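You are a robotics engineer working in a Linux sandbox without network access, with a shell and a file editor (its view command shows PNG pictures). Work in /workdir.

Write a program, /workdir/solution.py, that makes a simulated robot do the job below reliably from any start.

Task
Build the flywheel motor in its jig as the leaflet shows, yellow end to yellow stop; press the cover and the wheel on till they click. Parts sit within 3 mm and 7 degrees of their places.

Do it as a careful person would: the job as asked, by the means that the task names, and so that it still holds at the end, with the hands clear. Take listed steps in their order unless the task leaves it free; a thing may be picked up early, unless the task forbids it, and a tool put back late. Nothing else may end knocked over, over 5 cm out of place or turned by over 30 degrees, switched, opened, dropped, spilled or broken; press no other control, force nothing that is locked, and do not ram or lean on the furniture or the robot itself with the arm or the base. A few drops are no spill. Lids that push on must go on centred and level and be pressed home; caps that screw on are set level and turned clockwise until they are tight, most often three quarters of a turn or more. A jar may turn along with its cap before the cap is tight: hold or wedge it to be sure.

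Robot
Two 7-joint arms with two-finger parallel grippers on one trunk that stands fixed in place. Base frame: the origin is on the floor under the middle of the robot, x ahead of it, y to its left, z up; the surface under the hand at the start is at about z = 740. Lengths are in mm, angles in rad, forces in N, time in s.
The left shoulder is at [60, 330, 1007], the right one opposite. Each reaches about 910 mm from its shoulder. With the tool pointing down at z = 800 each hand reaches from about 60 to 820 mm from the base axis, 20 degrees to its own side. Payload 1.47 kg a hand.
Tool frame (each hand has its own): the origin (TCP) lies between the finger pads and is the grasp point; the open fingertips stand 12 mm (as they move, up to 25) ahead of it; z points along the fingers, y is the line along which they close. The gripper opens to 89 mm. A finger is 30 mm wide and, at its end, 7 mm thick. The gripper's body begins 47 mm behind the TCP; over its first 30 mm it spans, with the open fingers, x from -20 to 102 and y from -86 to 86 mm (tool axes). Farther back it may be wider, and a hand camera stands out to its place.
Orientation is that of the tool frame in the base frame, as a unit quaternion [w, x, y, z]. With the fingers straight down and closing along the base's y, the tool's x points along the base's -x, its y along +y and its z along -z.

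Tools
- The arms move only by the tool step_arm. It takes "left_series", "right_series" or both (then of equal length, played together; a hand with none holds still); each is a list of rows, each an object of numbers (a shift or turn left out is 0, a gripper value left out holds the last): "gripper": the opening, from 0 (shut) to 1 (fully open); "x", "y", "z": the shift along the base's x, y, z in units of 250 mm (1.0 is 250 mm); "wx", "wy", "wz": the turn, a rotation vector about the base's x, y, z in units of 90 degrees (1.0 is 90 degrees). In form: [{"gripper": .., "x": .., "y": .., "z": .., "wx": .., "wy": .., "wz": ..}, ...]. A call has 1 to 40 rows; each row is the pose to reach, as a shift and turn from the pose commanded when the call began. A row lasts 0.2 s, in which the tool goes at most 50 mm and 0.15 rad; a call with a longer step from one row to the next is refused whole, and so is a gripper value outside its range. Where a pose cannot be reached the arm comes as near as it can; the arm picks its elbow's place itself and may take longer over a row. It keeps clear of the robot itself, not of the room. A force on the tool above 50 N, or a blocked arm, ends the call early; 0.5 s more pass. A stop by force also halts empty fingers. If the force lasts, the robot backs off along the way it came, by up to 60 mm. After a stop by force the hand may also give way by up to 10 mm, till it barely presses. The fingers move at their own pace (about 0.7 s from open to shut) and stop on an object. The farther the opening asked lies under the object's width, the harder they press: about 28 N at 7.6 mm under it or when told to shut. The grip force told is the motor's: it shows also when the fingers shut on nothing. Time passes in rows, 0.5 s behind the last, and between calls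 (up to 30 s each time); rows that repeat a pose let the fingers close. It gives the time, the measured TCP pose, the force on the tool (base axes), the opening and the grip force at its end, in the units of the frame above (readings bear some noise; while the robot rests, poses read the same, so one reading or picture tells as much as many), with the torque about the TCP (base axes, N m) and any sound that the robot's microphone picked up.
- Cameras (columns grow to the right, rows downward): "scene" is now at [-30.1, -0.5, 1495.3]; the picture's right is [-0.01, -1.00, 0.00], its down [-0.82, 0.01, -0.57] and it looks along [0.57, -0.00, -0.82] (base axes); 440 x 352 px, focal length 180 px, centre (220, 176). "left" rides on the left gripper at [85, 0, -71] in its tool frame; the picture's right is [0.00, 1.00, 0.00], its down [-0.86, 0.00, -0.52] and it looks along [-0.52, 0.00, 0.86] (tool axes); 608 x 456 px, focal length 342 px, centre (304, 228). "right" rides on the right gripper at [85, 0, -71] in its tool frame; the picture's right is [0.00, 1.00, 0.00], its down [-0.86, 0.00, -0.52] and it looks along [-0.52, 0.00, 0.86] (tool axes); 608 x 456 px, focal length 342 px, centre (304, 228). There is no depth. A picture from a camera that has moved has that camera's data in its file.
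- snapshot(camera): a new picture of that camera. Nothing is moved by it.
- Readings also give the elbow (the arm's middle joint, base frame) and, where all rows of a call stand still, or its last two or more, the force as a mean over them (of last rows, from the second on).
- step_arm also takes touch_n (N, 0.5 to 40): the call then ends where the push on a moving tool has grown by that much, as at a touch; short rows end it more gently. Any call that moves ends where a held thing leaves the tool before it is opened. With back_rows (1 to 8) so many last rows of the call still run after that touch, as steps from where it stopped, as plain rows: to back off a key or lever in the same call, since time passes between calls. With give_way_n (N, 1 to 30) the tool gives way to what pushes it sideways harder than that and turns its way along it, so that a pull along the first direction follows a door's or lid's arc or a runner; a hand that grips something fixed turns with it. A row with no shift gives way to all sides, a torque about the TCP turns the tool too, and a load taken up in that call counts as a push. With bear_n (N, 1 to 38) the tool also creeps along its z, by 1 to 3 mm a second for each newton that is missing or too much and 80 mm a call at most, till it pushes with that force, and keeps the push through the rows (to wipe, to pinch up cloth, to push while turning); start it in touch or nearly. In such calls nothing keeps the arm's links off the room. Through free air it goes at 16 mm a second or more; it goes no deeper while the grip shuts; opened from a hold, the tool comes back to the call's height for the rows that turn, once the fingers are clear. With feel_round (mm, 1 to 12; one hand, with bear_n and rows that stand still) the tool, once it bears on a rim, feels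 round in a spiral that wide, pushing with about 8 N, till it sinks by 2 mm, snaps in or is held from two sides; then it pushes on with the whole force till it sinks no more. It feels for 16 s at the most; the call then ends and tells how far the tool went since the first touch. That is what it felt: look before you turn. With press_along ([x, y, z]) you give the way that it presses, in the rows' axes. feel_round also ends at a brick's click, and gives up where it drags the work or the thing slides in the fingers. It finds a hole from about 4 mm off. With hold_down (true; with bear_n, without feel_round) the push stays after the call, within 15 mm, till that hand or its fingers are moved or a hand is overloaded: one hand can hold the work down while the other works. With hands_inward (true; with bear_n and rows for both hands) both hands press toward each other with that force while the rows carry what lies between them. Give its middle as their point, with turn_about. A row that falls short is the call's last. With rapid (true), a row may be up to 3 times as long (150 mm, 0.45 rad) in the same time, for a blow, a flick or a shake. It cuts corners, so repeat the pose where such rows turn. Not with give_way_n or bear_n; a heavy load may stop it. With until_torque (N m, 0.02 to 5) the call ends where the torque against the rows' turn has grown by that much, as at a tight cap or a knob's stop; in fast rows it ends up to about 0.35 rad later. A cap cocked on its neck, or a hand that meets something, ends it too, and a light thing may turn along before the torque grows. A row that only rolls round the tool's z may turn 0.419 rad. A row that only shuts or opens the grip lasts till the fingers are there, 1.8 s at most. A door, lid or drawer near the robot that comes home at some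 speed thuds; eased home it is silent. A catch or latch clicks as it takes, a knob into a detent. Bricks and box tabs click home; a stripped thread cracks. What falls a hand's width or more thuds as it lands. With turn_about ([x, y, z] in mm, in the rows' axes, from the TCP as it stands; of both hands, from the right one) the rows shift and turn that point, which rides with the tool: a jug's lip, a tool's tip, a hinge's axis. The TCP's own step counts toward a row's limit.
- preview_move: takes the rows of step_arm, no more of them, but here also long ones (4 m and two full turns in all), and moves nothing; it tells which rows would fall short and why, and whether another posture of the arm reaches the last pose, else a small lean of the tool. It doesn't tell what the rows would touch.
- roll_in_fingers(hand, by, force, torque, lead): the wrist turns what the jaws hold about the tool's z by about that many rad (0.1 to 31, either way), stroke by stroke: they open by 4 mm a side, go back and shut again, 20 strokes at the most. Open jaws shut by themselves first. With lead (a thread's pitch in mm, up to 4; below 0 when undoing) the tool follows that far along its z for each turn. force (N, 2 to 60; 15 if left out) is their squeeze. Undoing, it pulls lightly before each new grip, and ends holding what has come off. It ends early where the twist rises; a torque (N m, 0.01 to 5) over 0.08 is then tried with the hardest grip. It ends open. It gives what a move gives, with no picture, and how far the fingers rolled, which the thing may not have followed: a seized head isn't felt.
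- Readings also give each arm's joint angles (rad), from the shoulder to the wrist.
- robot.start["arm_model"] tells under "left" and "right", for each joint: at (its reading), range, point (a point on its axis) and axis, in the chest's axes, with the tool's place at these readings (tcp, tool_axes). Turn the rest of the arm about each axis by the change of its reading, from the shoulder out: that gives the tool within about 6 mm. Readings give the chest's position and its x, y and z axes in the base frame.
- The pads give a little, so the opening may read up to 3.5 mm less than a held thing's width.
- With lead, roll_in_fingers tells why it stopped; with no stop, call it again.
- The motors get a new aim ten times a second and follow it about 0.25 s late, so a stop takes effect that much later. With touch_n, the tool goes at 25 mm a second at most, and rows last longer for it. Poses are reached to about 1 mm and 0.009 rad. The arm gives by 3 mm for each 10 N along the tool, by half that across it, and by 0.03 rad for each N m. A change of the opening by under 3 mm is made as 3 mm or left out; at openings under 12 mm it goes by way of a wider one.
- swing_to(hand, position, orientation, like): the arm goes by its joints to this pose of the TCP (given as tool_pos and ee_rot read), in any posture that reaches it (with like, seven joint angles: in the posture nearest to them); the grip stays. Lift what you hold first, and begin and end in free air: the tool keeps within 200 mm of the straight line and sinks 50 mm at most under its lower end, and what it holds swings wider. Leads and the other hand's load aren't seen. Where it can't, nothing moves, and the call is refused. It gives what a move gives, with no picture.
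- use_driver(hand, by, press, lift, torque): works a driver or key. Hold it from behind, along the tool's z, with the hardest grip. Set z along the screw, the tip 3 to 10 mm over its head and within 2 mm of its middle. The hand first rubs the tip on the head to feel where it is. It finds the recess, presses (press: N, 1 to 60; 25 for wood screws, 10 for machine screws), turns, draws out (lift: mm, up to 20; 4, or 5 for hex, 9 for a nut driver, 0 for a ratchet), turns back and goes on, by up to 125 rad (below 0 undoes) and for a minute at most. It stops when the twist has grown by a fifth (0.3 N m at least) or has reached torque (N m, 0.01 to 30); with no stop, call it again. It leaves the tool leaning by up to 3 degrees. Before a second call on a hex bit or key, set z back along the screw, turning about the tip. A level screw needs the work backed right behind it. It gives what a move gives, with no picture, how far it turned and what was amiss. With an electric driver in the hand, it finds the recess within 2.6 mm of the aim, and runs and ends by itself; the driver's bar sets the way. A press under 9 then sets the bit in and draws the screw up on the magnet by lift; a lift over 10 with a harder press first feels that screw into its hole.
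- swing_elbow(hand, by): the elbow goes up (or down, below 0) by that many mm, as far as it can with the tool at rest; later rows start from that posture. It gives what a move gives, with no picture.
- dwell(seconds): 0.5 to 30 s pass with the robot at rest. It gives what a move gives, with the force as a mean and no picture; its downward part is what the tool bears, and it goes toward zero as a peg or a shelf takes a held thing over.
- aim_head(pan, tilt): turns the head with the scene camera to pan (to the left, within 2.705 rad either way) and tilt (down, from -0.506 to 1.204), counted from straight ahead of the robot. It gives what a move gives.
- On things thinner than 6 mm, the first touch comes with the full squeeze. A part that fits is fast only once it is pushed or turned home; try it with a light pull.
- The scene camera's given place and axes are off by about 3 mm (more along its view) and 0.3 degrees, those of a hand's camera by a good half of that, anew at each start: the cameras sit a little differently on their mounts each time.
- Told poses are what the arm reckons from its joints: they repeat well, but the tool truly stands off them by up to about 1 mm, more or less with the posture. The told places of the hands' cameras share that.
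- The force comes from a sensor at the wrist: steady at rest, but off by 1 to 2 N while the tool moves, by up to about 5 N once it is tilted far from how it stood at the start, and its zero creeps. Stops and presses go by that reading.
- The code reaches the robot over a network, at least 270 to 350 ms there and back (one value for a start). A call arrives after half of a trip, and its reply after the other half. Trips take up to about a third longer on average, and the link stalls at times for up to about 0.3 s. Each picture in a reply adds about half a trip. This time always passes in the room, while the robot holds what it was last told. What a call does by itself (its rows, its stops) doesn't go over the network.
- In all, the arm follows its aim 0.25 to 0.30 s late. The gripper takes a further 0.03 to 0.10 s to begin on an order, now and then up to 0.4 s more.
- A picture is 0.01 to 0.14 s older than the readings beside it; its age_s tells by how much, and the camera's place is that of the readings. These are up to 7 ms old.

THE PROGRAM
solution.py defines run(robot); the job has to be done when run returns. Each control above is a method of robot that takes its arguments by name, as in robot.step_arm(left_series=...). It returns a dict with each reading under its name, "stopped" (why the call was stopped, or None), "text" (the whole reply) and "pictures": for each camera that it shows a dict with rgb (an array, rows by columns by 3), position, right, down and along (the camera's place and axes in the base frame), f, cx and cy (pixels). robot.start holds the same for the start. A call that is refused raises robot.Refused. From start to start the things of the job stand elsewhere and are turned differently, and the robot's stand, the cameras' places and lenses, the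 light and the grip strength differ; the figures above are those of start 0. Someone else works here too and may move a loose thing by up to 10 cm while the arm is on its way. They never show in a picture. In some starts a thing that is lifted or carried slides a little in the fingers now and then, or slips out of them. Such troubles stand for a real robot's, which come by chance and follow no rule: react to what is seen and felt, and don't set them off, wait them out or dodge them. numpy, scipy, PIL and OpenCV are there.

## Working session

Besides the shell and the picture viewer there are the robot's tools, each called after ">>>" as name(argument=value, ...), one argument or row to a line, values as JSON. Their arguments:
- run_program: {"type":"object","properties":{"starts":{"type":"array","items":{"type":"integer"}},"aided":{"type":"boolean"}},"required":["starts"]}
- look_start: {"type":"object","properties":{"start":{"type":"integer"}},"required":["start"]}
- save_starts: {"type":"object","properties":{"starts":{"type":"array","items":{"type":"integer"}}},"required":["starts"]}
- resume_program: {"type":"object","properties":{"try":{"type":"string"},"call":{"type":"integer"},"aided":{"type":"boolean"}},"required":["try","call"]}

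Start 0 reads:
time_s: 0.0
left_tool_pos: [447.5, 117.3, 1059.0]
left_ee_rot: [0.0, 0.0, 1.0, 0.0]
left_wrist_force: [0.0, 0.0, 0.0]
left_torque: [0.0, 0.0, 0.0]
left_opening: 88.8
left_grasp_force: 0.1
left_joint angles: [0.721, -0.131, -0.204, 1.916, -0.026, 1.353, -2.618]
left_elbow: [77.1, 329.9, 1303.9]
right_tool_pos: [389.5, -250.0, 1072.8]
right_ee_rot: [0.0, 0.0, 1.0, 0.0]
right_wrist_force: [0.0, 0.0, 0.0]
right_torque: [0.0, 0.0, 0.0]
right_opening: 88.8
right_grasp_force: 0.1
right_joint angles: [1.293, -0.719, -0.726, 2.161, -0.454, 1.56, -2.435]
right_elbow: [49.0, -496.9, 1253.0]
chest position: [-0.1, 0.1, 1007.0]
chest axes: [[1.0, -0.0002, 0.0], [0.0002, 1.0, 0.0], [0.0, 0.0, 1.0]]
head pan, tilt: [-0.009, 0.963]
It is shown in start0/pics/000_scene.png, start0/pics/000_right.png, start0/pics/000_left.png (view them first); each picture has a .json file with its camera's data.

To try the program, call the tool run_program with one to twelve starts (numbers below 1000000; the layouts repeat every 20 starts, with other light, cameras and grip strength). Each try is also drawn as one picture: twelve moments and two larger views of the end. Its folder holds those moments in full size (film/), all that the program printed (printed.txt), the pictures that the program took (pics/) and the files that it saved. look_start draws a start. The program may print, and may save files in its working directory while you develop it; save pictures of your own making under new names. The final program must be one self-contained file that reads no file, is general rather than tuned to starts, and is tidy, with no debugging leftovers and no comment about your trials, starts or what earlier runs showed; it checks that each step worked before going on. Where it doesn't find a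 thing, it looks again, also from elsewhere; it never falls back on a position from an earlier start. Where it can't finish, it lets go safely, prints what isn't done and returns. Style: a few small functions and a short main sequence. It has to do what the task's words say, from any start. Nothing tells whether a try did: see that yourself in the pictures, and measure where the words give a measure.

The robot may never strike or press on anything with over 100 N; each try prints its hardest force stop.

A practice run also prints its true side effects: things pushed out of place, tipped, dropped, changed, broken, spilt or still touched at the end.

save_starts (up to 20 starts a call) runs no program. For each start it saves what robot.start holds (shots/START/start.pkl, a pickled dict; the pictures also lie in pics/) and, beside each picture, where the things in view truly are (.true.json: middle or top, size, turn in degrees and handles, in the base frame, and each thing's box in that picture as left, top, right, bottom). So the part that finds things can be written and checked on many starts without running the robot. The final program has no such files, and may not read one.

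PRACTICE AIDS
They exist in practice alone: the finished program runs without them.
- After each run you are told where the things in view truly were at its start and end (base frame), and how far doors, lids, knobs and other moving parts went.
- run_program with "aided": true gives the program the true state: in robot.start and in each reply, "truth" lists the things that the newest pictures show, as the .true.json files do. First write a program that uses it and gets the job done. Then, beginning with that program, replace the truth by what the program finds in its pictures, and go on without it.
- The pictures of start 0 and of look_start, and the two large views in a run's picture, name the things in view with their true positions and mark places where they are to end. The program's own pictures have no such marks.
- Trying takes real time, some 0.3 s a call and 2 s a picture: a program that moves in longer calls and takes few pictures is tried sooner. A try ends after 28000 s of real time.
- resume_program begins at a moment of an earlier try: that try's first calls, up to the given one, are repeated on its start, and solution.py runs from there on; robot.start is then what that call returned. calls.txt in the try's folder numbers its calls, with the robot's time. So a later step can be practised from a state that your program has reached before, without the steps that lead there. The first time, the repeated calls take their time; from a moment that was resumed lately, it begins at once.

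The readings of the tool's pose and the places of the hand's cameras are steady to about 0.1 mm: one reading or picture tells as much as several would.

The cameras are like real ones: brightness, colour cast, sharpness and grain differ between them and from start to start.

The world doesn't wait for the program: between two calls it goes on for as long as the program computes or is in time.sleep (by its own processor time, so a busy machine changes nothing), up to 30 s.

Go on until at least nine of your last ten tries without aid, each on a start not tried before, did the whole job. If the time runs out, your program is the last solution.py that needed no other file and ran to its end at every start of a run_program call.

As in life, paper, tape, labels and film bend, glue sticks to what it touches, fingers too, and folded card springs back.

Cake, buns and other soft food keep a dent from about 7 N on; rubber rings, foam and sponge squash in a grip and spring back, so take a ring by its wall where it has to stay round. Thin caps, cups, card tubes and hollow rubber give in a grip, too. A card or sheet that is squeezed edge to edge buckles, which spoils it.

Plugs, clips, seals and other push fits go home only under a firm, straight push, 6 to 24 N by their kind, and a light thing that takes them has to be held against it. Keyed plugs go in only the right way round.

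```bash
cd /workdir; ls -laR . | head -50; cat start0/pics/*.json
```

```text
.:
total 16
drwxr-xr-x  4 agent agent 4096 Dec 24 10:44 .
drwxr-xr-x 22 root  root  4096 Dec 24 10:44 ..
drwxr-xr-x  2 agent agent 4096 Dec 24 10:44 pics
drwxr-xr-x  3 agent agent 4096 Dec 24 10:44 start0

./pics:
total 8
drwxr-xr-x 2 agent agent 4096 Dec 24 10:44 .
drwxr-xr-x 4 agent agent 4096 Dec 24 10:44 ..

./start0:
total 12
drwxr-xr-x 3 agent agent 4096 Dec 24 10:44 .
drwxr-xr-x 4 agent agent 4096 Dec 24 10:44 ..
drwxr-xr-x 2 agent agent 4096 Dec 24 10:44 pics

./start0/pics:
total 908
drwxr-xr-x 2 agent agent   4096 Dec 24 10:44 .
drwxr-xr-x 3 agent agent   4096 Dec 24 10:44 ..
-rw-r--r-- 1 agent agent    195 Jan  1  1970 000_left.json
-rw-r--r-- 1 agent agent 327406 Jan  1  1970 000_left.png
-rw-r--r-- 1 agent agent    191 Jan  1  1970 000_right.json
-rw-r--r-- 1 agent agent 361474 Jan  1  1970 000_right.png
-rw-r--r-- 1 agent agent    192 Jan  1  1970 000_scene.json
-rw-r--r-- 1 agent agent 215956 Jan  1  1970 000_scene.png
{"position": [363.4, 117.9, 1129.5], "right": [0.0012, 1.0, -0.0007], "down": [0.8564, -0.0007, 0.5163], "along": [0.5163, -0.0012, -0.8564], "f": 341.5, "cx": 304.0, "cy": 228.0, "age_s": 0.047}{"position": [304.6, -250.2, 1142.7], "right": [0.0007, 1.0, -0.0007], "down": [0.856, -0.0003, 0.517], "along": [0.517, -0.0011, -0.856], "f": 341.5, "cx": 304.0, "cy": 228.0, "age_s": 0.05}{"position": [-30.1, -0.5, 1495.3], "right": [-0.0085, -1.0, 0.0], "down": [-0.8213, 0.007, -0.5705], "along": [0.5704, -0.0048, -0.8213], "f": 179.9, "cx": 220.0, "cy": 176.0, "age_s": 0.046}
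```

View /workdir/start0/pics/000_scene.png

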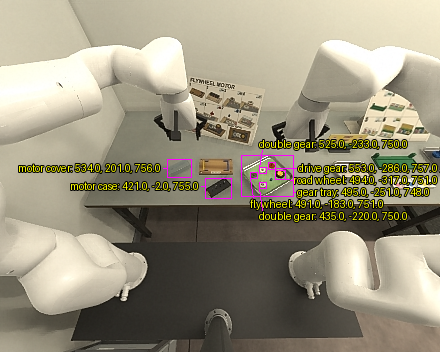

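View /workdir/start0/pics/000_right.png

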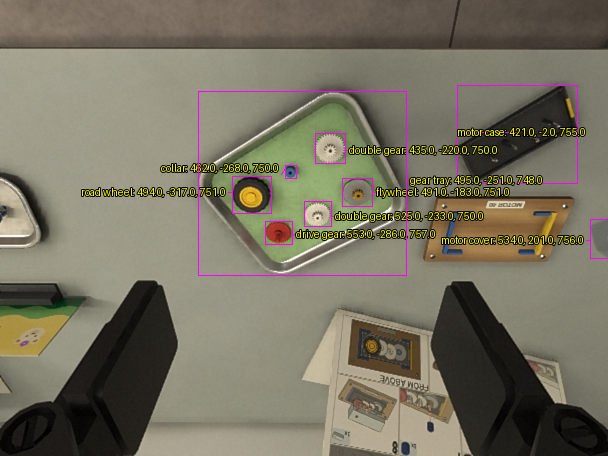

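View /workdir/start0/pics/000_left.png

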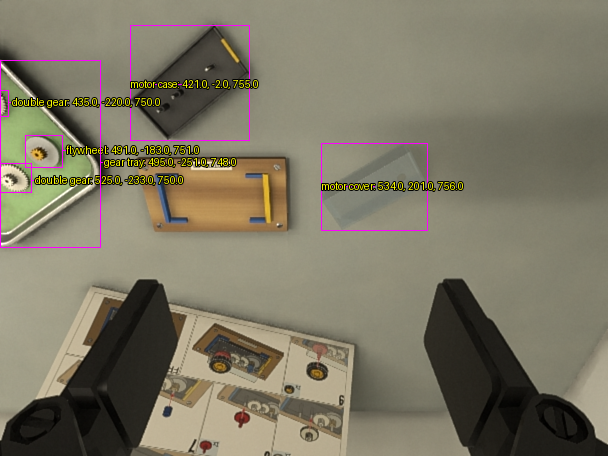

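>>> save_starts(
  starts=[0,1,2,3,4,5,6,7,8,9,10,11,12,13,14,15,16,17,18,19],
)

```text
shots/0: start.pkl, pics/000_scene.true.json, pics/000_right.true.json, pics/000_left.true.json
shots/1: start.pkl, pics/000_scene.true.json, pics/000_right.true.json, pics/000_left.true.json
shots/2: start.pkl, pics/000_scene.true.json, pics/000_right.true.json, pics/000_left.true.json
shots/3: start.pkl, pics/000_scene.true.json, pics/000_right.true.json, pics/000_left.true.json
shots/4: start.pkl, pics/000_scene.true.json, pics/000_right.true.json, pics/000_left.true.json
shots/5: start.pkl, pics/000_scene.true.json, pics/000_right.true.json, pics/000_left.true.json
shots/6: start.pkl, pics/000_scene.true.json, pics/000_right.true.json, pics/000_left.true.json
shots/7: start.pkl, pics/000_scene.true.json, pics/000_right.true.json, pics/000_left.true.json
shots/8: start.pkl, pics/000_scene.true.json, pics/000_right.true.json, pics/000_left.true.json
shots/9: start.pkl, pics/000_scene.true.json, pics/000_right.true.json, pics/000_left.true.json
shots/10: start.pkl, pics/000_scene.true.json, pics/000_right.true.json, pics/000_left.true.json
shots/11: start.pkl, pics/000_scene.true.json, pics/000_right.true.json, pics/000_left.true.json
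shots/12: start.pkl, pics/000_scene.true.json, pics/000_right.true.json, pics/000_left.true.json
shots/13: start.pkl, pics/000_scene.true.json, pics/000_right.true.json, pics/000_left.true.json
shots/14: start.pkl, pics/000_scene.true.json, pics/000_right.true.json, pics/000_left.true.json
shots/15: start.pkl, pics/000_scene.true.json, pics/000_right.true.json, pics/000_left.true.json
shots/16: start.pkl, pics/000_scene.true.json, pics/000_right.true.json, pics/000_left.true.json
shots/17: start.pkl, pics/000_scene.true.json, pics/000_right.true.json, pics/000_left.true.json
shots/18: start.pkl, pics/000_scene.true.json, pics/000_right.true.json, pics/000_left.true.json
shots/19: start.pkl, pics/000_scene.true.json, pics/000_right.true.json, pics/000_left.true.json
```

```bash
cd /workdir; ls -R shots | head -40; nproc; free -g; python3 -c "import cv2, scipy, numpy; print(cv2.__version__, scipy.__version__, numpy.__version__)"; pip list 2>/dev/null
```

```text
shots:
0
1
10
11
12
13
14
15
16
17
18
19
2
3
4
5
6
7
8
9

shots/0:
pics
start.pkl

shots/0/pics:
000_left.json
000_left.png
000_left.true.json
000_right.json
000_right.png
000_right.true.json
000_scene.json
000_scene.png
000_scene.true.json

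shots/1:
pics
start.pkl
2
               total        used        free      shared  buff/cache   available
Mem:               3           0           3           0           0           3
Swap:              0           0           0
4.12.0 1.16.1 2.3.5
```

```bash
cd /workdir; cat shots/0/pics/000_scene.true.json; echo; cat shots/0/pics/000_right.true.json; echo; python3 -c "
import pickle
d=pickle.load(open('shots/0/start.pkl','rb'))
for k,v in d.items():
    if k=='pictures':
        for c,p in v.items(): print(c,{a:(b if a!='rgb' else b.shape) for a,b in p.items()})
    else: print(k,repr(v))
"
```

```text
{"time_s": 0.0, "things": [{"name": "motor case", "centre": [421.0, -2.0, 755.0], "size": [120.0, 54.0, 31.0], "yaw": -55.0, "tilt": 0, "foot_top_z": [740.0, 771.0], "box": [205, 178, 231, 198]}, {"name": "flywheel", "centre": [491.0, -183.0, 751.0], "size": [37.0, 37.0, 15.0], "yaw": -59.0, "tilt": 0, "foot_top_z": [744.0, 759.0], "box": [250, 172, 257, 178]}, {"name": "double gear", "centre": [525.0, -233.0, 750.0], "size": [33.0, 33.0, 13.0], "yaw": -19.0, "tilt": 0, "foot_top_z": [744.0, 757.0], "box": [259, 167, 266, 173]}, {"name": "double gear", "centre": [435.0, -220.0, 750.0], "size": [33.0, 33.0, 13.0], "yaw": 21.0, "tilt": 0, "foot_top_z": [744.0, 757.0], "box": [259, 182, 266, 188]}, {"name": "drive gear", "centre": [553.0, -286.0, 757.0], "size": [33.0, 33.0, 26.0], "yaw": 61.0, "tilt": 0, "foot_top_z": [744.0, 770.0], "box": [268, 162, 275, 169]}, {"name": "collar", "centre": [462.0, -268.0, 750.0], "size": [13.0, 13.0, 12.0], "yaw": -59.0, "tilt": 0, "foot_top_z": [744.0, 756.0]}, {"name": "motor cover", "centre": [534.0, 201.0, 756.0], "size": [113.0, 47.0, 32.0], "yaw": 123.0, "tilt": 0, "foot_top_z": [740.0, 772.0], "box": [167, 159, 191, 177]},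 {"name": "road wheel", "centre": [494.0, -317.0, 751.0], "size": [47.0, 47.0, 15.0], "yaw": -59.0, "tilt": 0, "foot_top_z": [744.0, 759.0], "box": [275, 170, 285, 179]}, {"name": "gear tray", "centre": [495.0, -251.0, 748.0], "size": [220.0, 190.0, 16.0], "yaw": -59.0, "tilt": 0, "foot_top_z": [740.0, 756.0], "box": [241, 155, 293, 196]}]}
{"time_s": 0.0, "things": [{"name": "motor case", "centre": [421.0, -2.0, 755.0], "size": [120.0, 54.0, 31.0], "yaw": -55.0, "tilt": 0, "foot_top_z": [740.0, 771.0], "box": [457, 85, 577, 183]}, {"name": "flywheel", "centre": [491.0, -183.0, 751.0], "size": [37.0, 37.0, 15.0], "yaw": -59.0, "tilt": 0, "foot_top_z": [744.0, 759.0], "box": [342, 178, 372, 206]}, {"name": "double gear", "centre": [525.0, -233.0, 750.0], "size": [33.0, 33.0, 13.0], "yaw": -19.0, "tilt": 0, "foot_top_z": [744.0, 757.0], "box": [304, 201, 331, 226]}, {"name": "double gear", "centre": [435.0, -220.0, 750.0], "size": [33.0, 33.0, 13.0], "yaw": 21.0, "tilt": 0, "foot_top_z": [744.0, 757.0], "box": [315, 133, 345, 163]}, {"name": "drive gear", "centre": [553.0, -286.0, 757.0], "size": [33.0, 33.0, 26.0], "yaw": 61.0, "tilt": 0, "foot_top_z": [744.0, 770.0], "box": [265, 221, 292, 244]}, {"name": "collar", "centre": [462.0, -268.0, 750.0], "size": [13.0, 13.0, 12.0], "yaw": -59.0, "tilt": 0, "foot_top_z": [744.0, 756.0], "box": [285, 165, 296, 178]}, {"name": "motor cover", "centre": [534.0, 201.0, 756.0], "size": [113.0, 47.0, 32.0], "yaw": 123.0, "tilt": 0, "foot_top_z": [740.0, 772.0], "box": [590, 219, 608, 258]}, {"name": "road wheel", "centre": [494.0, -317.0, 751.0], "size": [47.0, 47.0, 15.0], "yaw": -59.0, "tilt": 0, "foot_top_z": [744.0, 759.0], "box": [232, 176, 271, 213]}, {"name": "gear tray", "centre": [495.0, -251.0, 748.0], "size": [220.0, 190.0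, 16.0], "yaw": -59.0, "tilt": 0, "foot_top_z": [740.0, 756.0], "box": [198, 91, 406, 275]}]}
stopped None
text 'time_s: 0.0\nleft_tool_pos: [447.5, 117.3, 1059.0]\nleft_ee_rot: [0.0, 0.0, 1.0, 0.0]\nleft_wrist_force: [0.0, 0.0, 0.0]\nleft_torque: [0.0, 0.0, 0.0]\nleft_opening: 88.8\nleft_grasp_force: 0.1\nleft_joint angles: [0.721, -0.131, -0.204, 1.916, -0.026, 1.353, -2.618]\nleft_elbow: [77.1, 329.9, 1303.9]\nright_tool_pos: [389.5, -250.0, 1072.8]\nright_ee_rot: [0.0, 0.0, 1.0, 0.0]\nright_wrist_force: [0.0, 0.0, 0.0]\nright_torque: [0.0, 0.0, 0.0]\nright_opening: 88.8\nright_grasp_force: 0.1\nright_joint angles: [1.293, -0.719, -0.726, 2.161, -0.454, 1.56, -2.435]\nright_elbow: [49.0, -496.9, 1253.0]\nchest position: [-0.1, 0.1, 1007.0]\nchest axes: [[1.0, -0.0002, 0.0], [0.0002, 1.0, 0.0], [0.0, 0.0, 1.0]]\nhead pan, tilt: [-0.009, 0.963]'
time_s 0.0
left_tool_pos [447.5, 117.3, 1059.0]
left_ee_rot [0.0, 0.0, 1.0, 0.0]
left_wrist_force [0.0, 0.0, 0.0]
left_torque [0.0, 0.0, 0.0]
left_opening 88.8
left_grasp_force 0.1
left_joint angles [0.721, -0.131, -0.204, 1.916, -0.026, 1.353, -2.618]
left_elbow [77.1, 329.9, 1303.9]
right_tool_pos [389.5, -250.0, 1072.8]
right_ee_rot [0.0, 0.0, 1.0, 0.0]
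right_wrist_force [0.0, 0.0, 0.0]
right_torque [0.0, 0.0, 0.0]
right_opening 88.8
right_grasp_force 0.1
right_joint angles [1.293, -0.719, -0.726, 2.161, -0.454, 1.56, -2.435]
right_elbow [49.0, -496.9, 1253.0]
chest position [-0.1, 0.1, 1007.0]
chest axes [[1.0, -0.0002, 0.0], [0.0002, 1.0, 0.0], [0.0, 0.0, 1.0]]
head pan, tilt [-0.009, 0.963]
scene {'position': array([-3.0100e+01, -5.0000e-01,  1.4953e+03]), 'right': array([-0.0085, -1.    ,  0.    ]), 'down': array([-0.8213,  0.007 , -0.5705]), 'along': array([ 0.5704, -0.0048, -0.8213]), 'f': 179.9, 'cx': 220.0, 'cy': 176.0, 'age_s': 0.046, 'rgb': (352, 440, 3)}
right {'position': array([ 304.6, -250.2, 1142.7]), 'right': array([ 7.e-04,  1.e+00, -7.e-04]), 'down': array([ 8.56e-01, -3.00e-04,  5.17e-01]), 'along': array([ 0.517 , -0.0011, -0.856 ]), 'f': 341.5, 'cx': 304.0, 'cy': 228.0, 'age_s': 0.05, 'rgb': (456, 608, 3)}
left {'position': array([ 363.4,  117.9, 1129.5]), 'right': array([ 1.2e-03,  1.0e+00, -7.0e-04]), 'down': array([ 8.564e-01, -7.000e-04,  5.163e-01]), 'along': array([ 0.5163, -0.0012, -0.8564]), 'f': 341.5, 'cx': 304.0, 'cy': 228.0, 'age_s': 0.047, 'rgb': (456, 608, 3)}
arm_model {'left': {'at': [0.721, -0.13073, -0.20438, 1.9169, -0.02618, 1.35263, -2.61799], 'range': [[-3.05433, 3.05433], [-2.02458, 2.05949], [-3.05433, 3.05433], [-0.05236, 3.15905], [-3.05433, 3.05433], [-1.65806, 3.10669], [-3.05433, 3.05433]], 'point': [[60.0, 330.0, 0.0], [60.0, 330.0, 0.0], [31.3, 355.2, 290.5], [76.6, 329.6, 297.2], [381.7, 155.6, 298.7], [381.7, 155.6, 298.7], [447.5, 117.5, 201.7]], 'axis': [[0.0, 0.0, -1.0], [0.6602, 0.7511, 0.0], [0.0979, -0.086, -0.9915], [0.4953, 0.8683, -0.0264], [-0.8452, 0.4887, 0.2164], [0.5004, 0.8658, -0.0008], [0.0004, 0.0007, 1.0]], 'slides': [False, False, False, False, False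, False, False], 'tcp': [447.4, 117.4, 51.9], 'tool_axes': [[-1.0, 0.0004, 0.0004], [0.0004, 1.0, -0.0007], [-0.0004, -0.0007, -1.0]]}, 'right': {'at': [1.29259, -0.7182, -0.72658, 2.16054, -0.45326, 1.5612, -2.43386], 'range': [[-3.05433, 3.05433], [-2.02458, 2.05949], [-3.05433, 3.05433], [-0.05236, 3.15905], [-3.05433, 3.05433], [-1.65806, 3.10669], [-3.05433, 3.05433]], 'point': [[60.0, -330.0, 0.0], [60.0, -330.0, 0.0], [7.1, -515.4, 220.6], [48.7, -496.6, 246.4], [331.5, -299.2, 312.7], [331.5, -299.2, 312.7], [389.3, -249.9, 215.7]], 'axis': [[0.0, 0.0, 1.0], [-0.9616, 0.2746, 0.0], [-0.1807, -0.6328, 0.753], [-0.5813, 0.6862, 0.4372], [0.7598, 0.65, -0.01], [-0.6501, 0.7599, -0.0008], [0.0002, -0.0008, -1.0]], 'slides': [False, False, False, False, False, False, False], 'tcp': [389.3, -250.0, 65.9], 'tool_axes': [[-1.0, 0.0, -0.0002], [0.0, 1.0, -0.0008], [0.0002, -0.0008, -1.0]]}}
```

```bash
cd /workdir; mkdir -p view; python3 -c "
from PIL import Image
import numpy as np
for cam,name in (('scene','m_scene'),):
    ims=[Image.open(f'shots/{i}/pics/000_{cam}.png').convert('RGB').crop((80,60,360,230)).resize((420,255),Image.LANCZOS) for i in range(20)]
    W=Image.new('RGB',(420*4,255*5))
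    for i,im in enumerate(ims): W.paste(im,((i%4)*420,(i//4)*255))
    W.save(f'view/{name}.png')
"
```

```text
(no output)
```

View /workdir/view/m_scene.png

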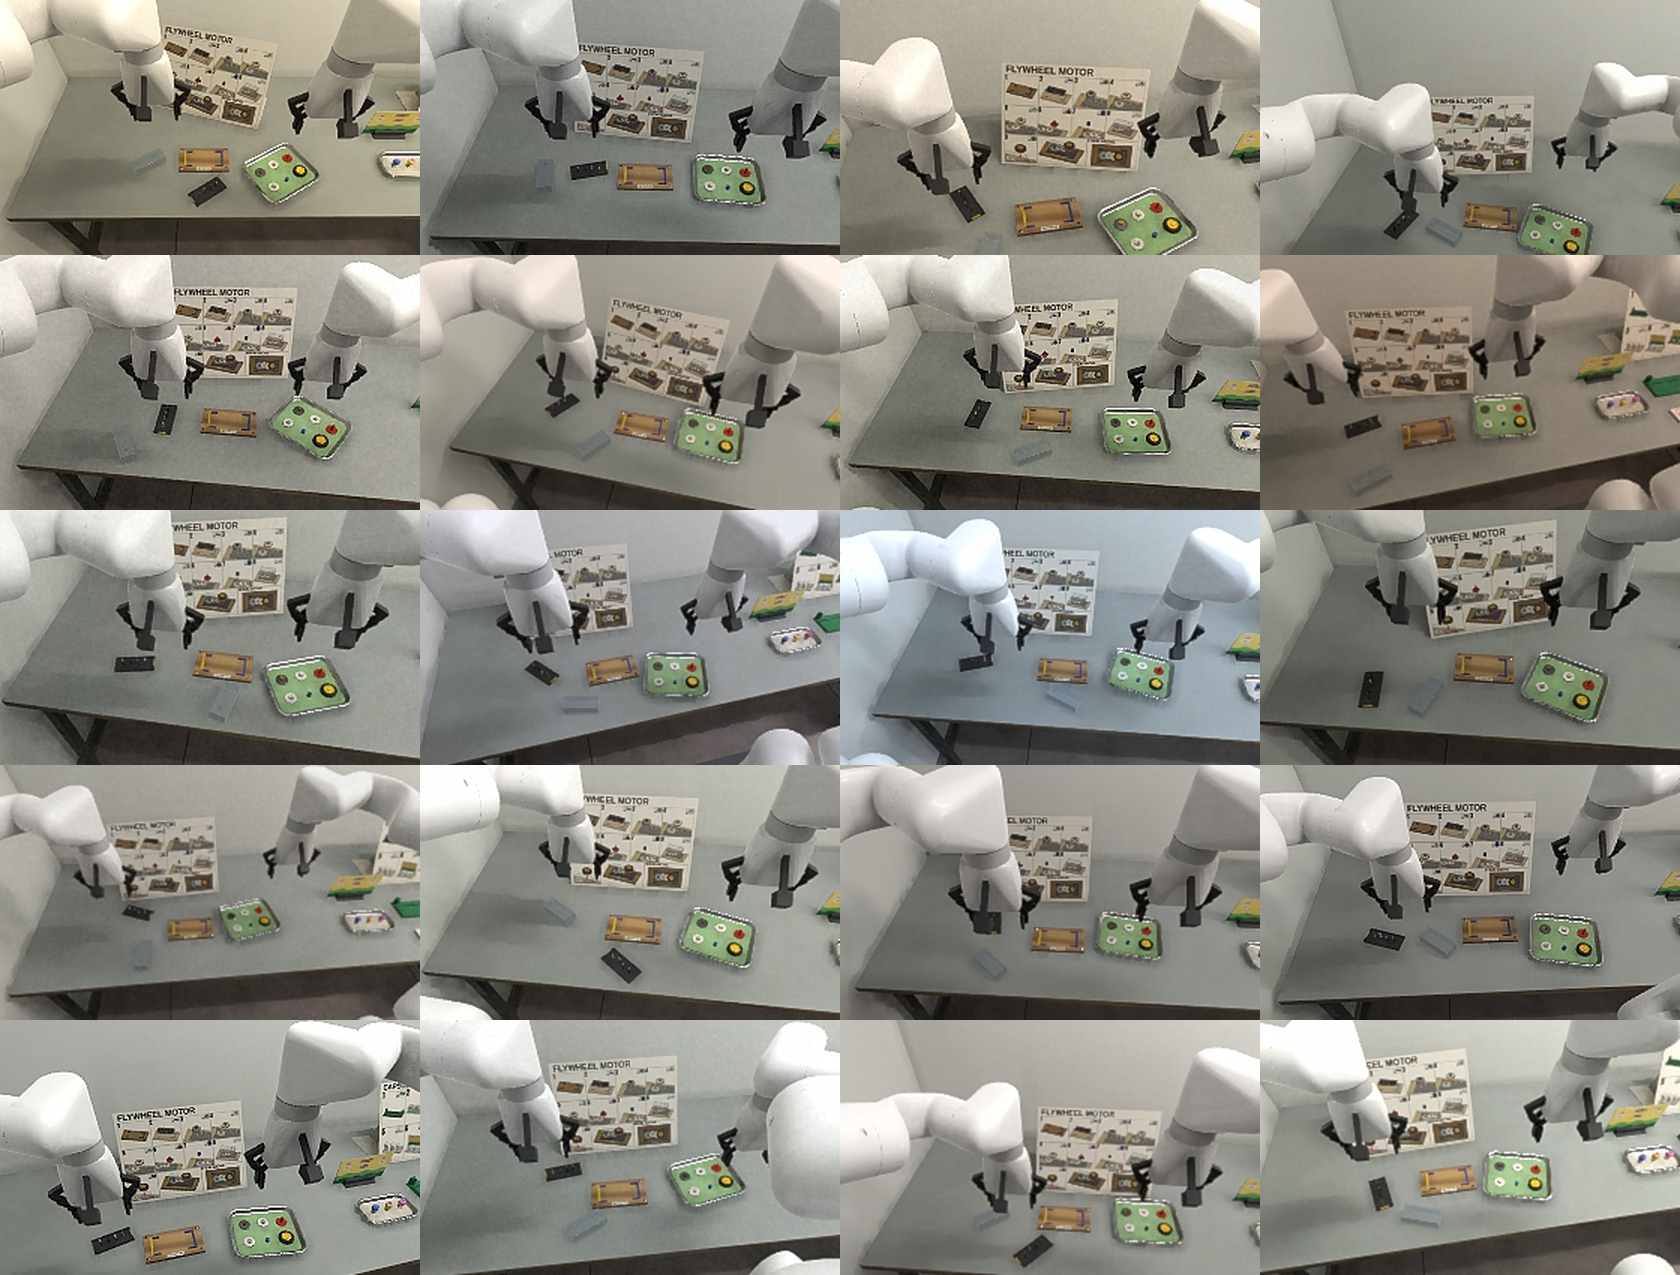

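```bash
cd /workdir; python3 -c "
import json,pickle
for i in range(20):
    d=pickle.load(open(f'shots/{i}/start.pkl','rb'))
    T={}
    print('---',i,d['left_tool_pos'],d['right_tool_pos'],d['chest position'],d['head pan, tilt'], d['left_ee_rot'],d['right_ee_rot'], d['scene']['f'] if 'scene' in d else d['pictures']['scene']['f'], d['pictures']['left']['f'], d['pictures']['right']['f'])
    for c in ('scene','left','right'):
        for t in json.load(open(f'shots/{i}/pics/000_{c}.true.json'))['things']:
            T[(t['name'],tuple(t['centre']))]=t
    print('; '.join(f\"{k[0]} {[int(x) for x in k[1]]} {t['yaw']:.0f}\" for k,t in sorted(T.items())))
"
```

```text
--- 0 [447.5, 117.3, 1059.0] [389.5, -250.0, 1072.8] [-0.1, 0.1, 1007.0] [-0.009, 0.963] [0.0, 0.0, 1.0, 0.0] [0.0, 0.0, 1.0, 0.0] 179.9 341.5 341.5
collar [462, -268, 750] -59; double gear [435, -220, 750] 21; double gear [525, -233, 750] -19; drive gear [553, -286, 757] 61; flywheel [491, -183, 751] -59; gear tray [495, -251, 748] -59; motor case [421, -2, 755] -55; motor cover [534, 201, 756] 123; road wheel [494, -317, 751] -59
--- 1 [443.2, 132.5, 1050.0] [383.3, -259.1, 1077.9] [0.0, -0.1, 1007.0] [0.021, 0.911] [0.0, 0.001, 1.0, 0.0] [0.001, 0.0, 1.0, 0.0] 196.9 341.5 341.5
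collar [511, -298, 750] -94; double gear [516, -243, 750] -14; double gear [581, -306, 750] -54; drive gear [573, -366, 757] 26; flywheel [584, -246, 751] -94; gear tray [546, -303, 748] -94; motor case [573, 144, 755] 103; motor cover [540, 279, 756] 8; road wheel [507, -356, 751] -94
--- 2 [449.2, 110.0, 994.6] [427.8, -338.0, 1034.6] [0.1, -0.1, 1006.8] [-0.159, 0.843] [0.0, 0.0, 1.0, 0.0] [0.0, 0.0, 1.0, 0.0] 224.5 341.5 341.5
collar [393, -355, 750] -71; double gear [376, -303, 750] 9; double gear [461, -335, 750] -31; drive gear [477, -393, 757] 49; flywheel [440, -279, 751] -71; gear tray [428, -346, 748] -71; leaflet [761, -206, 873] -104; motor case [579, 129, 755] 26; motor cover [400, 77, 756] -21; road wheel [413, -411, 751] -71
--- 3 [429.0, 172.9, 1004.9] [625.6, -224.9, 986.7] [0.1, 0.1, 1006.9] [0.112, 0.749] [0.0, 0.0, 1.0, 0.0] [0.001, -0.001, 1.0, 0.0] 188.3 341.5 341.5
collar [523, -191, 750] -109; double gear [541, -139, 750] -29; double gear [589, -217, 750] -69; drive gear [567, -273, 757] 11; flywheel [606, -159, 751] -109; gear tray [556, -206, 748] -109; leaflet [908, 81, 873] -81; motor case [540, 305, 755] 156; motor cover [513, 154, 756] 64; road wheel [505, -247, 751] -109
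--- 4 [437.4, 151.3, 1036.9] [525.0, -197.9, 983.7] [-0.0, -0.1, 1007.1] [0.108, 0.906] [0.001, 0.001, 1.0, 0.0] [0.0, 0.0, 1.0, 0.0] 201.8 341.5 341.5
collar [583, -223, 750] -125; double gear [615, -178, 750] -45; double gear [639, -266, 750] -85; drive gear [602, -313, 757] -5; flywheel [672, -216, 751] -125; gear tray [610, -246, 748] -125; motor case [594, 216, 755] -1; motor cover [475, 318, 756] -151; road wheel [549, -271, 751] -125
--- 5 [397.1, 238.4, 1047.4] [374.5, -113.9, 1076.4] [-0.1, -0.1, 1007.2] [0.218, 0.922] [0.001, 0.001, 1.0, 0.0] [0.0, 0.0, 1.0, 0.0] 183.1 341.5 341.5
collar [524, -114, 750] -95; double gear [530, -59, 750] -15; double gear [594, -124, 750] -55; drive gear [586, -183, 757] 25; flywheel [598, -64, 751] -95; gear tray [559, -120, 748] -95; motor case [584, 415, 755] -34; motor cover [429, 248, 756] 143; road wheel [519, -173, 751] -95
--- 6 [439.2, 147.0, 1036.1] [441.1, -220.5, 1004.7] [-0.1, -0.0, 1007.0] [0.073, 0.949] [0.001, 0.0, 1.0, 0.0] [0.0, 0.001, 1.0, 0.0] 179.9 341.5 341.5
collar [483, -240, 750] -87; double gear [481, -185, 750] -7; double gear [554, -240, 750] -47; drive gear [555, -300, 757] 33; flywheel [549, -180, 751] -87; gear tray [519, -241, 748] -87; leaflet [793, 37, 873] -80; motor case [556, 304, 755] 171; motor cover [407, 92, 756] 116; road wheel [488, -299, 751] -87
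--- 7 [489.1, 214.4, 999.3] [417.6, -199.9, 1063.7] [-0.1, -0.0, 1007.1] [-0.215, 0.958] [0.0, 0.0, 1.0, 0.0] [0.001, 0.0, 1.0, 0.0] 176.1 341.5 341.5
collar [479, -252, 750] -98; double gear [487, -197, 750] -18; double gear [549, -264, 750] -58; drive gear [538, -323, 757] 22; flywheel [555, -205, 751] -98; gear tray [514, -259, 748] -98; leaflet [773, 11, 873] -99; motor case [572, 229, 755] 103; motor cover [359, 198, 756] 109; road wheel [472, -310, 751] -98
--- 8 [428.4, 174.5, 1018.7] [439.6, -144.3, 1064.4] [-0.0, 0.1, 1007.1] [0.152, 0.932] [0.0, 0.0, 1.0, 0.0] [0.0, 0.001, 1.0, 0.0] 212.7 341.5 341.5
collar [529, -195, 750] -69; double gear [510, -144, 750] 11; double gear [596, -172, 750] -29; drive gear [615, -230, 757] 51; flywheel [572, -117, 751] -69; gear tray [563, -185, 748] -69; motor case [567, 331, 755] 102; motor cover [464, 40, 756] 164; road wheel [551, -250, 751] -69
--- 9 [388.5, 48.6, 1087.9] [426.7, -337.6, 1012.0] [-0.2, -0.1, 1007.0] [-0.239, 0.967] [0.0, 0.001, 1.0, 0.0] [0.0, 0.001, 1.0, 0.0] 176.6 341.5 341.5
collar [442, -289, 750] -106; double gear [459, -237, 750] -26; double gear [510, -312, 750] -66; drive gear [490, -369, 757] 14; flywheel [524, -254, 751] -106; gear tray [476, -302, 748] -106; motor case [598, 153, 755] 41; motor cover [427, 34, 756] 77; road wheel [427, -346, 751] -106
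--- 10 [429.9, 170.3, 996.8] [453.0, -230.6, 987.4] [0.0, 0.0, 1007.0] [0.082, 0.962] [-0.001, 0.0, 1.0, 0.0] [0.0, 0.0, 1.0, 0.0] 175.5 341.5 341.5
collar [525, -254, 750] -105; double gear [541, -201, 750] -25; double gear [593, -275, 750] -65; drive gear [574, -332, 757] 15; flywheel [607, -217, 751] -105; gear tray [559, -266, 748] -105; leaflet [827, 118, 873] -89; motor case [563, 328, 755] 109; motor cover [429, 1, 756] 64; road wheel [510, -311, 751] -105
--- 11 [437.5, 151.6, 1052.0] [432.1, -166.7, 1069.2] [0.1, -0.1, 1007.0] [0.079, 0.962] [0.0, 0.0, 1.0, 0.0] [0.001, 0.001, 1.0, 0.001] 212.5 341.5 341.5
collar [470, -208, 750] -112; double gear [492, -157, 750] -32; double gear [534, -238, 750] -72; drive gear [509, -292, 757] 8; flywheel [555, -182, 751] -112; gear tray [502, -224, 748] -112; motor case [452, 329, 755] 6; motor cover [430, 165, 756] 156; road wheel [448, -263, 751] -112
--- 12 [560.7, 227.9, 990.4] [586.7, -307.4, 1002.1] [0.0, 0.0, 1007.2] [-0.091, 0.92] [0.0, 0.0, 1.0, 0.001] [0.0, 0.001, 1.0, 0.0] 165.4 341.5 341.5
collar [594, -230, 750] -79; double gear [584, -175, 750] 1; double gear [664, -219, 750] -39; drive gear [673, -278, 757] 41; flywheel [651, -160, 751] -79; gear tray [630, -226, 748] -79; leaflet [891, 88, 873] -87; motor case [707, 221, 755] 67; motor cover [486, 181, 756] 173; road wheel [606, -287, 751] -79
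--- 13 [529.9, 201.4, 991.1] [417.3, -200.3, 1065.2] [0.1, 0.0, 1006.9] [0.112, 0.948] [0.0, 0.0, 1.0, 0.0] [0.0, 0.001, 1.0, 0.0] 195.2 341.5 341.5
collar [514, -197, 750] -106; double gear [530, -144, 750] -26; double gear [582, -219, 750] -66; drive gear [563, -276, 757] 14; flywheel [596, -161, 751] -106; gear tray [548, -210, 748] -106; leaflet [830, 99, 873] -89; motor case [411, 84, 755] -129; motor cover [589, 315, 756] 57; road wheel [499, -254, 751] -106
--- 14 [370.6, 127.4, 1078.8] [411.5, -211.5, 1072.5] [-0.1, 0.1, 1007.0] [0.059, 0.878] [0.0, 0.0, 1.0, 0.0] [0.0, 0.0, 1.0, 0.0] 190.3 341.5 341.5
collar [598, -225, 750] -98; double gear [607, -170, 750] -18; double gear [668, -237, 750] -58; drive gear [657, -296, 757] 22; flywheel [675, -178, 751] -98; gear tray [634, -232, 748] -98; motor case [673, 247, 755] 9; motor cover [479, 223, 756] -129; road wheel [591, -283, 751] -98
--- 15 [445.0, 127.3, 984.5] [529.7, -300.7, 1010.4] [0.0, -0.0, 1007.1] [-0.042, 0.944] [0.0, 0.0, 1.0, 0.0] [0.0, 0.001, 1.0, 0.0] 194.3 341.5 341.5
collar [463, -314, 750] -101; double gear [474, -260, 750] -21; double gear [532, -330, 750] -61; drive gear [518, -389, 757] 19; flywheel [541, -271, 751] -101; gear tray [497, -324, 748] -101; leaflet [804, -39, 873] -92; motor case [527, 246, 755] -109; motor cover [499, 76, 756] 50; road wheel [453, -372, 751] -101
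--- 16 [452.7, 95.5, 1032.1] [406.7, -273.0, 1087.9] [0.0, 0.1, 1007.1] [-0.236, 0.778] [0.0, -0.001, 1.0, -0.001] [0.0, 0.0, 1.0, 0.0] 206.0 341.5 341.5
collar [493, -318, 750] -97; double gear [501, -264, 750] -17; double gear [563, -331, 750] -57; drive gear [553, -390, 757] 23; flywheel [569, -271, 751] -97; gear tray [529, -326, 748] -97; motor case [608, 138, 755] 104; motor cover [457, 219, 756] 75; road wheel [487, -377, 751] -97
--- 17 [446.4, 123.0, 1052.1] [417.8, -332.5, 1010.8] [0.1, -0.0, 1007.3] [-0.113, 0.92] [0.0, 0.0, 1.0, 0.0] [0.001, 0.002, 1.0, 0.001] 195.7 341.5 341.5
collar [541, -338, 750] -78; double gear [530, -284, 750] 2; double gear [611, -326, 750] -38; drive gear [621, -385, 757] 42; flywheel [596, -268, 751] -78; gear tray [577, -333, 748] -78; motor case [665, 140, 755] -81; motor cover [437, 65, 756] 119; road wheel [555, -395, 751] -78
--- 18 [441.5, 138.2, 996.4] [417.0, -200.8, 1070.6] [0.0, 0.0, 1006.9] [0.075, 0.805] [0.0, 0.001, 1.0, 0.0] [0.001, 0.001, 1.0, 0.001] 190.4 341.5 341.5
collar [573, -261, 750] -90; double gear [573, -206, 750] -10; double gear [644, -263, 750] -50; drive gear [641, -323, 757] 30; flywheel [641, -203, 751] -90; gear tray [609, -264, 748] -90; motor case [466, 101, 755] -44; motor cover [582, 254, 756] -54; road wheel [574, -320, 751] -90
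--- 19 [446.8, 120.4, 1025.2] [375.3, -270.9, 1082.5] [-0.0, 0.0, 1007.0] [-0.175, 0.962] [0.0, 0.001, 1.0, 0.0] [-0.001, 0.001, 1.0, 0.0] 193.3 341.5 341.5
collar [496, -258, 750] -106; double gear [512, -206, 750] -26; double gear [564, -280, 750] -66; drive gear [545, -337, 757] 14; flywheel [578, -222, 751] -106; gear tray [530, -271, 748] -106; leaflet [800, 53, 873] -87; motor case [533, 174, 755] 13; motor cover [422, 53, 756] 70; road wheel [481, -315, 751] -106
```

>>> look_start(
  start=2,
)

```text
time_s: 0.0
left_tool_pos: [449.2, 110.0, 994.6]
left_ee_rot: [0.0, 0.0, 1.0, 0.0]
left_wrist_force: [0.0, 0.0, 0.0]
left_torque: [0.0, 0.0, 0.0]
left_opening: 88.7
left_grasp_force: 0.1
left_joint angles: [0.469, -0.091, 0.042, 2.061, 0.005, 1.171, -2.63]
left_elbow: [82.1, 315.9, 1304.0]
right_tool_pos: [427.8, -338.0, 1034.6]
right_ee_rot: [0.0, 0.0, 1.0, 0.0]
right_wrist_force: [0.0, 0.0, 0.0]
right_torque: [0.0, 0.0, 0.0]
right_opening: 88.7
right_grasp_force: 0.0
right_joint angles: [1.105, -0.656, -0.859, 2.19, -0.485, 1.435, -2.709]
right_elbow: [27.0, -482.9, 1260.0]
chest position: [0.1, -0.1, 1006.8]
chest axes: [[1.0, -0.0002, 0.0], [0.0002, 1.0, 0.0], [0.0, 0.0, 1.0]]
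head pan, tilt: [-0.159, 0.843]
pictures: runs/002_start2/pics/000_scene.png, runs/002_start2/pics/000_right.png, runs/002_start2/pics/000_left.png
```

View /workdir/runs/002_start2/pics/000_left.png

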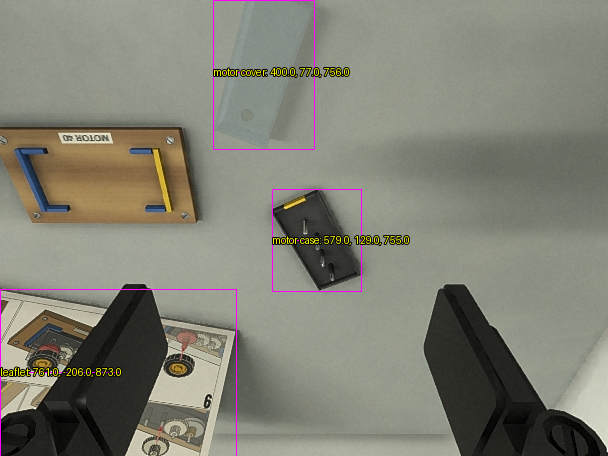

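View /workdir/runs/002_start2/pics/000_right.png

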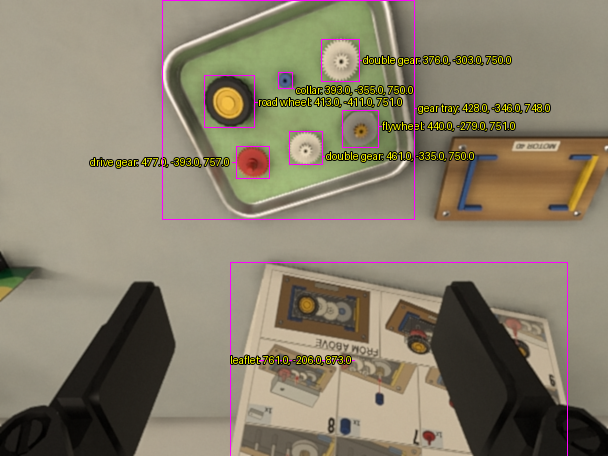

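```bash
cd /workdir; cat > solution.py <<'EOF'
import numpy as np
from scipy.spatial.transform import Rotation as Rot

def quat_R(q): return Rot.from_quat([q[1],q[2],q[3],q[0]])
DOWN = quat_R([0,0,1,0])
def pose(yaw=0, pitch=0):
    return Rot.from_euler('z',yaw,degrees=True)*Rot.from_euler('y',-pitch,degrees=True)*DOWN

class Arm:
    def __init__(s, robot, side):
        s.robot=robot; s.side=side; s.r=robot.start
    @property
    def p(s): return np.array(s.r[s.side+'_tool_pos'])
    @property
    def R(s): return quat_R(s.r[s.side+'_ee_rot'])
    def go(s,p,R=None,grip=None,step=45,**kw):
        d=np.array(p)-s.p
        w=np.zeros(3) if R is None else (R*s.R.inv()).as_rotvec()
        n=int(max(1,np.ceil(np.linalg.norm(d)/step),np.ceil(np.linalg.norm(w)/0.14)))
        rows=[]
        for k in range(1,n+1):
            a=k/n
            row=dict(zip(('x','y','z','wx','wy','wz'),[float(v) for v in np.r_[d*a/250,w*a/(np.pi/2)]]))
            if grip is not None: row['gripper']=grip
            rows.append(row)
        s.r=s.robot.step_arm(**{s.side+'_series':rows},**kw)
        print(s.side,'->',np.round(p,1),s.p,s.r['stopped'],list(s.r.get('pictures',{})))
        return s.r
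    def look(s,target,dist,yaw,pitch,grip=None):
        R=pose(yaw,pitch)
        ray=np.array([-0.52,0,0.856])*1.0+np.array([0.856,0,0.52])*0.25
        ray/=np.linalg.norm(ray)
        p=np.array(target)-R.apply(np.array([85,0,-71])+ray*dist)
        s.go(p,R,grip)
        return s.robot.snapshot(camera=s.side)

def run(robot):
    L=Arm(robot,'left'); Rr=Arm(robot,'right')
    L.go([400,250,1050])
    print(L.r['text'])
    c=np.array([761,-206,873.]); yaw=-14
    ex=Rot.from_euler('z',yaw,degrees=True).apply([0,1,0])
    r=Rr.look(c,330,yaw,35)
    print(r['text'])
    for dz in (55,-55):
        for dy in (100,0,-100):
            Rr.look(c+ex*dy+[dz*0.3,0,dz],170,yaw,30)
    Rr.go([450,-300,1000],pose())
    Rr.look([428,-346,748],230,0,0)
    Rr.look([440,-290,748],150,0,0)
    Rr.look([440,-390,748],150,0,0)
    Rr.look([500,-390,748],140,0,20)
    Rr.go([400,-350,1000],pose())
    L.look([579,129,755],170,0,0)
    L.look([579,129,755],150,26,0)
    L.look([579,129,755],150,-64,0)
    L.look([579,129,755],170,-64,25)
    L.go([450,100,900],pose())
    L.look([400,77,755],170,0,0)
    L.look([400,77,755],170,69,0)
    L.look([400,77,755],170,69,25)
    L.go([450,100,900],pose())
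    L.look([500,-110,750],200,0,0)
EOF
```

```text
(no output)
```

>>> run_program(
  starts=[2],
  aided=true,
)

```text
start 2: the program ran to its end; ended at 67 s after 43 calls; force stops 0; side effects: none; picture: runs/003_start2/film.png
truly, at the start (base frame, mm): motor case middle [579.0, 129.0, 755.0], turned 26.0 degrees; flywheel middle [440.0, -279.0, 751.0], turned -71.0 degrees; double gear middle [461.0, -335.0, 750.0], turned -31.0 degrees; double gear middle [376.0, -303.0, 750.0], turned 9.0 degrees; drive gear middle [477.0, -393.0, 757.0], turned 49.0 degrees; collar middle [393.0, -355.0, 750.0], turned -71.0 degrees; motor cover middle [400.0, 77.0, 756.0], turned -21.0 degrees; road wheel middle [413.0, -411.0, 751.0], turned -71.0 degrees; gear tray middle [428.0, -346.0, 748.0], turned -71.0 degrees; leaflet middle [761.0, -206.0, 873.0], turned -104.0 degrees
truly, at the end (base frame, mm): motor case middle [579.0, 129.0, 755.0], turned 26.0 degrees; flywheel middle [440.0, -279.0, 751.0], turned -71.0 degrees; double gear middle [461.0, -335.0, 750.0], turned -31.0 degrees; double gear middle [376.0, -303.0, 750.0], turned 9.0 degrees; drive gear middle [477.0, -393.0, 757.0], turned 49.0 degrees; collar middle [393.0, -355.0, 750.0], turned -71.0 degrees; motor cover middle [400.0, 77.0, 756.0], turned -21.0 degrees; road wheel middle [413.0, -411.0, 751.0], turned -71.0 degrees; leaflet middle [761.0, -206.0, 873.0], turned -104.0 degrees; gear tray middle [428.0, -346.0, 748.0], turned -71.0 degrees
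left -> [ 400  250 1050] [ 399.8  250.2 1050.2] None []
time_s: 1.7
left_tool_pos: [399.8, 250.2, 1050.2]
left_ee_rot: [0.0, 0.0, 1.0, -0.001]
left_wrist_force: [0.2, -0.6, -0.2]
left_torque: [0.09, 0.03, 0.0]
left_opening: 88.7
left_grasp_force: 0.1
left_joint angles: [0.368, -0.447, -0.112, 2.229, -0.047, 1.358, -2.864]
left_elbow: [-12.0, 364.1, 1294.2]
right_tool_pos: [427.9, -337.8, 1034.6]
right_ee_rot: [0.0, 0.0, 1.0, 0.0]
right_wrist_force: [-0.1, 0.2, 0.0]
right_torque: [-0.03, -0.01, -0.01]
right_opening: 88.7
right_grasp_force: 0.0
right_joint angles: [1.105, -0.656, -0.859, 2.192, -0.485, 1.435, -2.709]
right_elbow: [27.0, -482.9, 1260.0]
left joints allow a turn about the tool's z of: [1.396, -6.283]
chest position: [0.1, -0.1, 1006.8]
chest axes: [[1.0, 0.0001, 0.0], [-0.0001, 1.0, 0.0], [0.0, 0.0, 1.0]]
head pan, tilt: [-0.159, 0.843]
right -> [ 614.9 -169.6 1065.7] [ 615.2 -169.5 1065.5] None []
taken
right -> [ 786.5 -105.2 1024.4] [ 786.2 -105.2 1025.8] None []
right -> [ 762.3 -202.2 1024.4] [ 762.6 -199.8 1022.8] None []
right -> [ 738.1 -299.2 1024.4] [ 737.7 -297.9 1023.2] None []
right -> [ 753.5 -105.2  914.4] [ 754.5 -110.2  916. ] None []
right -> [ 729.3 -202.2  914.4] [ 728.6 -201.8  915. ] None []
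right -> [ 705.1 -299.2  914.4] [ 705.3 -297.1  914.1] None []
right -> [ 450 -300 1000] [ 449.5 -300.3  999.6] None []
right -> [ 444.8 -346.   896.7] [ 444.7 -346.4  896.5] None []
right -> [ 480.5 -290.   820.3] [ 480.8 -290.1  820.2] None []
right -> [ 480.5 -390.   820.3] [ 480.6 -389.9  820.5] None []
right -> [ 519.4 -390.   821.8] [ 519.5 -390.1  822. ] None []
right -> [ 400 -350 1000] [ 399.3 -349.4 1000.1] None []
left -> [613.6 129.  846.4] [614.5 128.7 847.8] None []
left -> [615.4 146.8 827.3] [615.2 146.4 825.8] None []
left -> [596.8  92.6 827.3] [596.9  94.9 826.7] None []
left -> [575.8 135.5 852.4] [594.6 104.9 830.4] None []
left -> [450 100 900] [447.4  82.8 897.7] stopped in row 8 (left hand): the arm was blocked (upper arm on something outside); the commanded pose is now the measured one []
left -> [434.6  77.  846.4] [434.4  76.5 847. ] None []
left -> [412.4 109.3 846.4] [422.3  69.7 845.3] stopped in row 5 (left hand): the arm was blocked (upper arm on something outside); the commanded pose is now the measured one []
left -> [397.4  70.2 852.4] [398.   70.4 852.4] None []
left -> [450 100 900] [447.3  95.1 900.9] None []
left -> [ 525.7 -110.   870. ] [ 529.  -104.3  868.9] None []
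```

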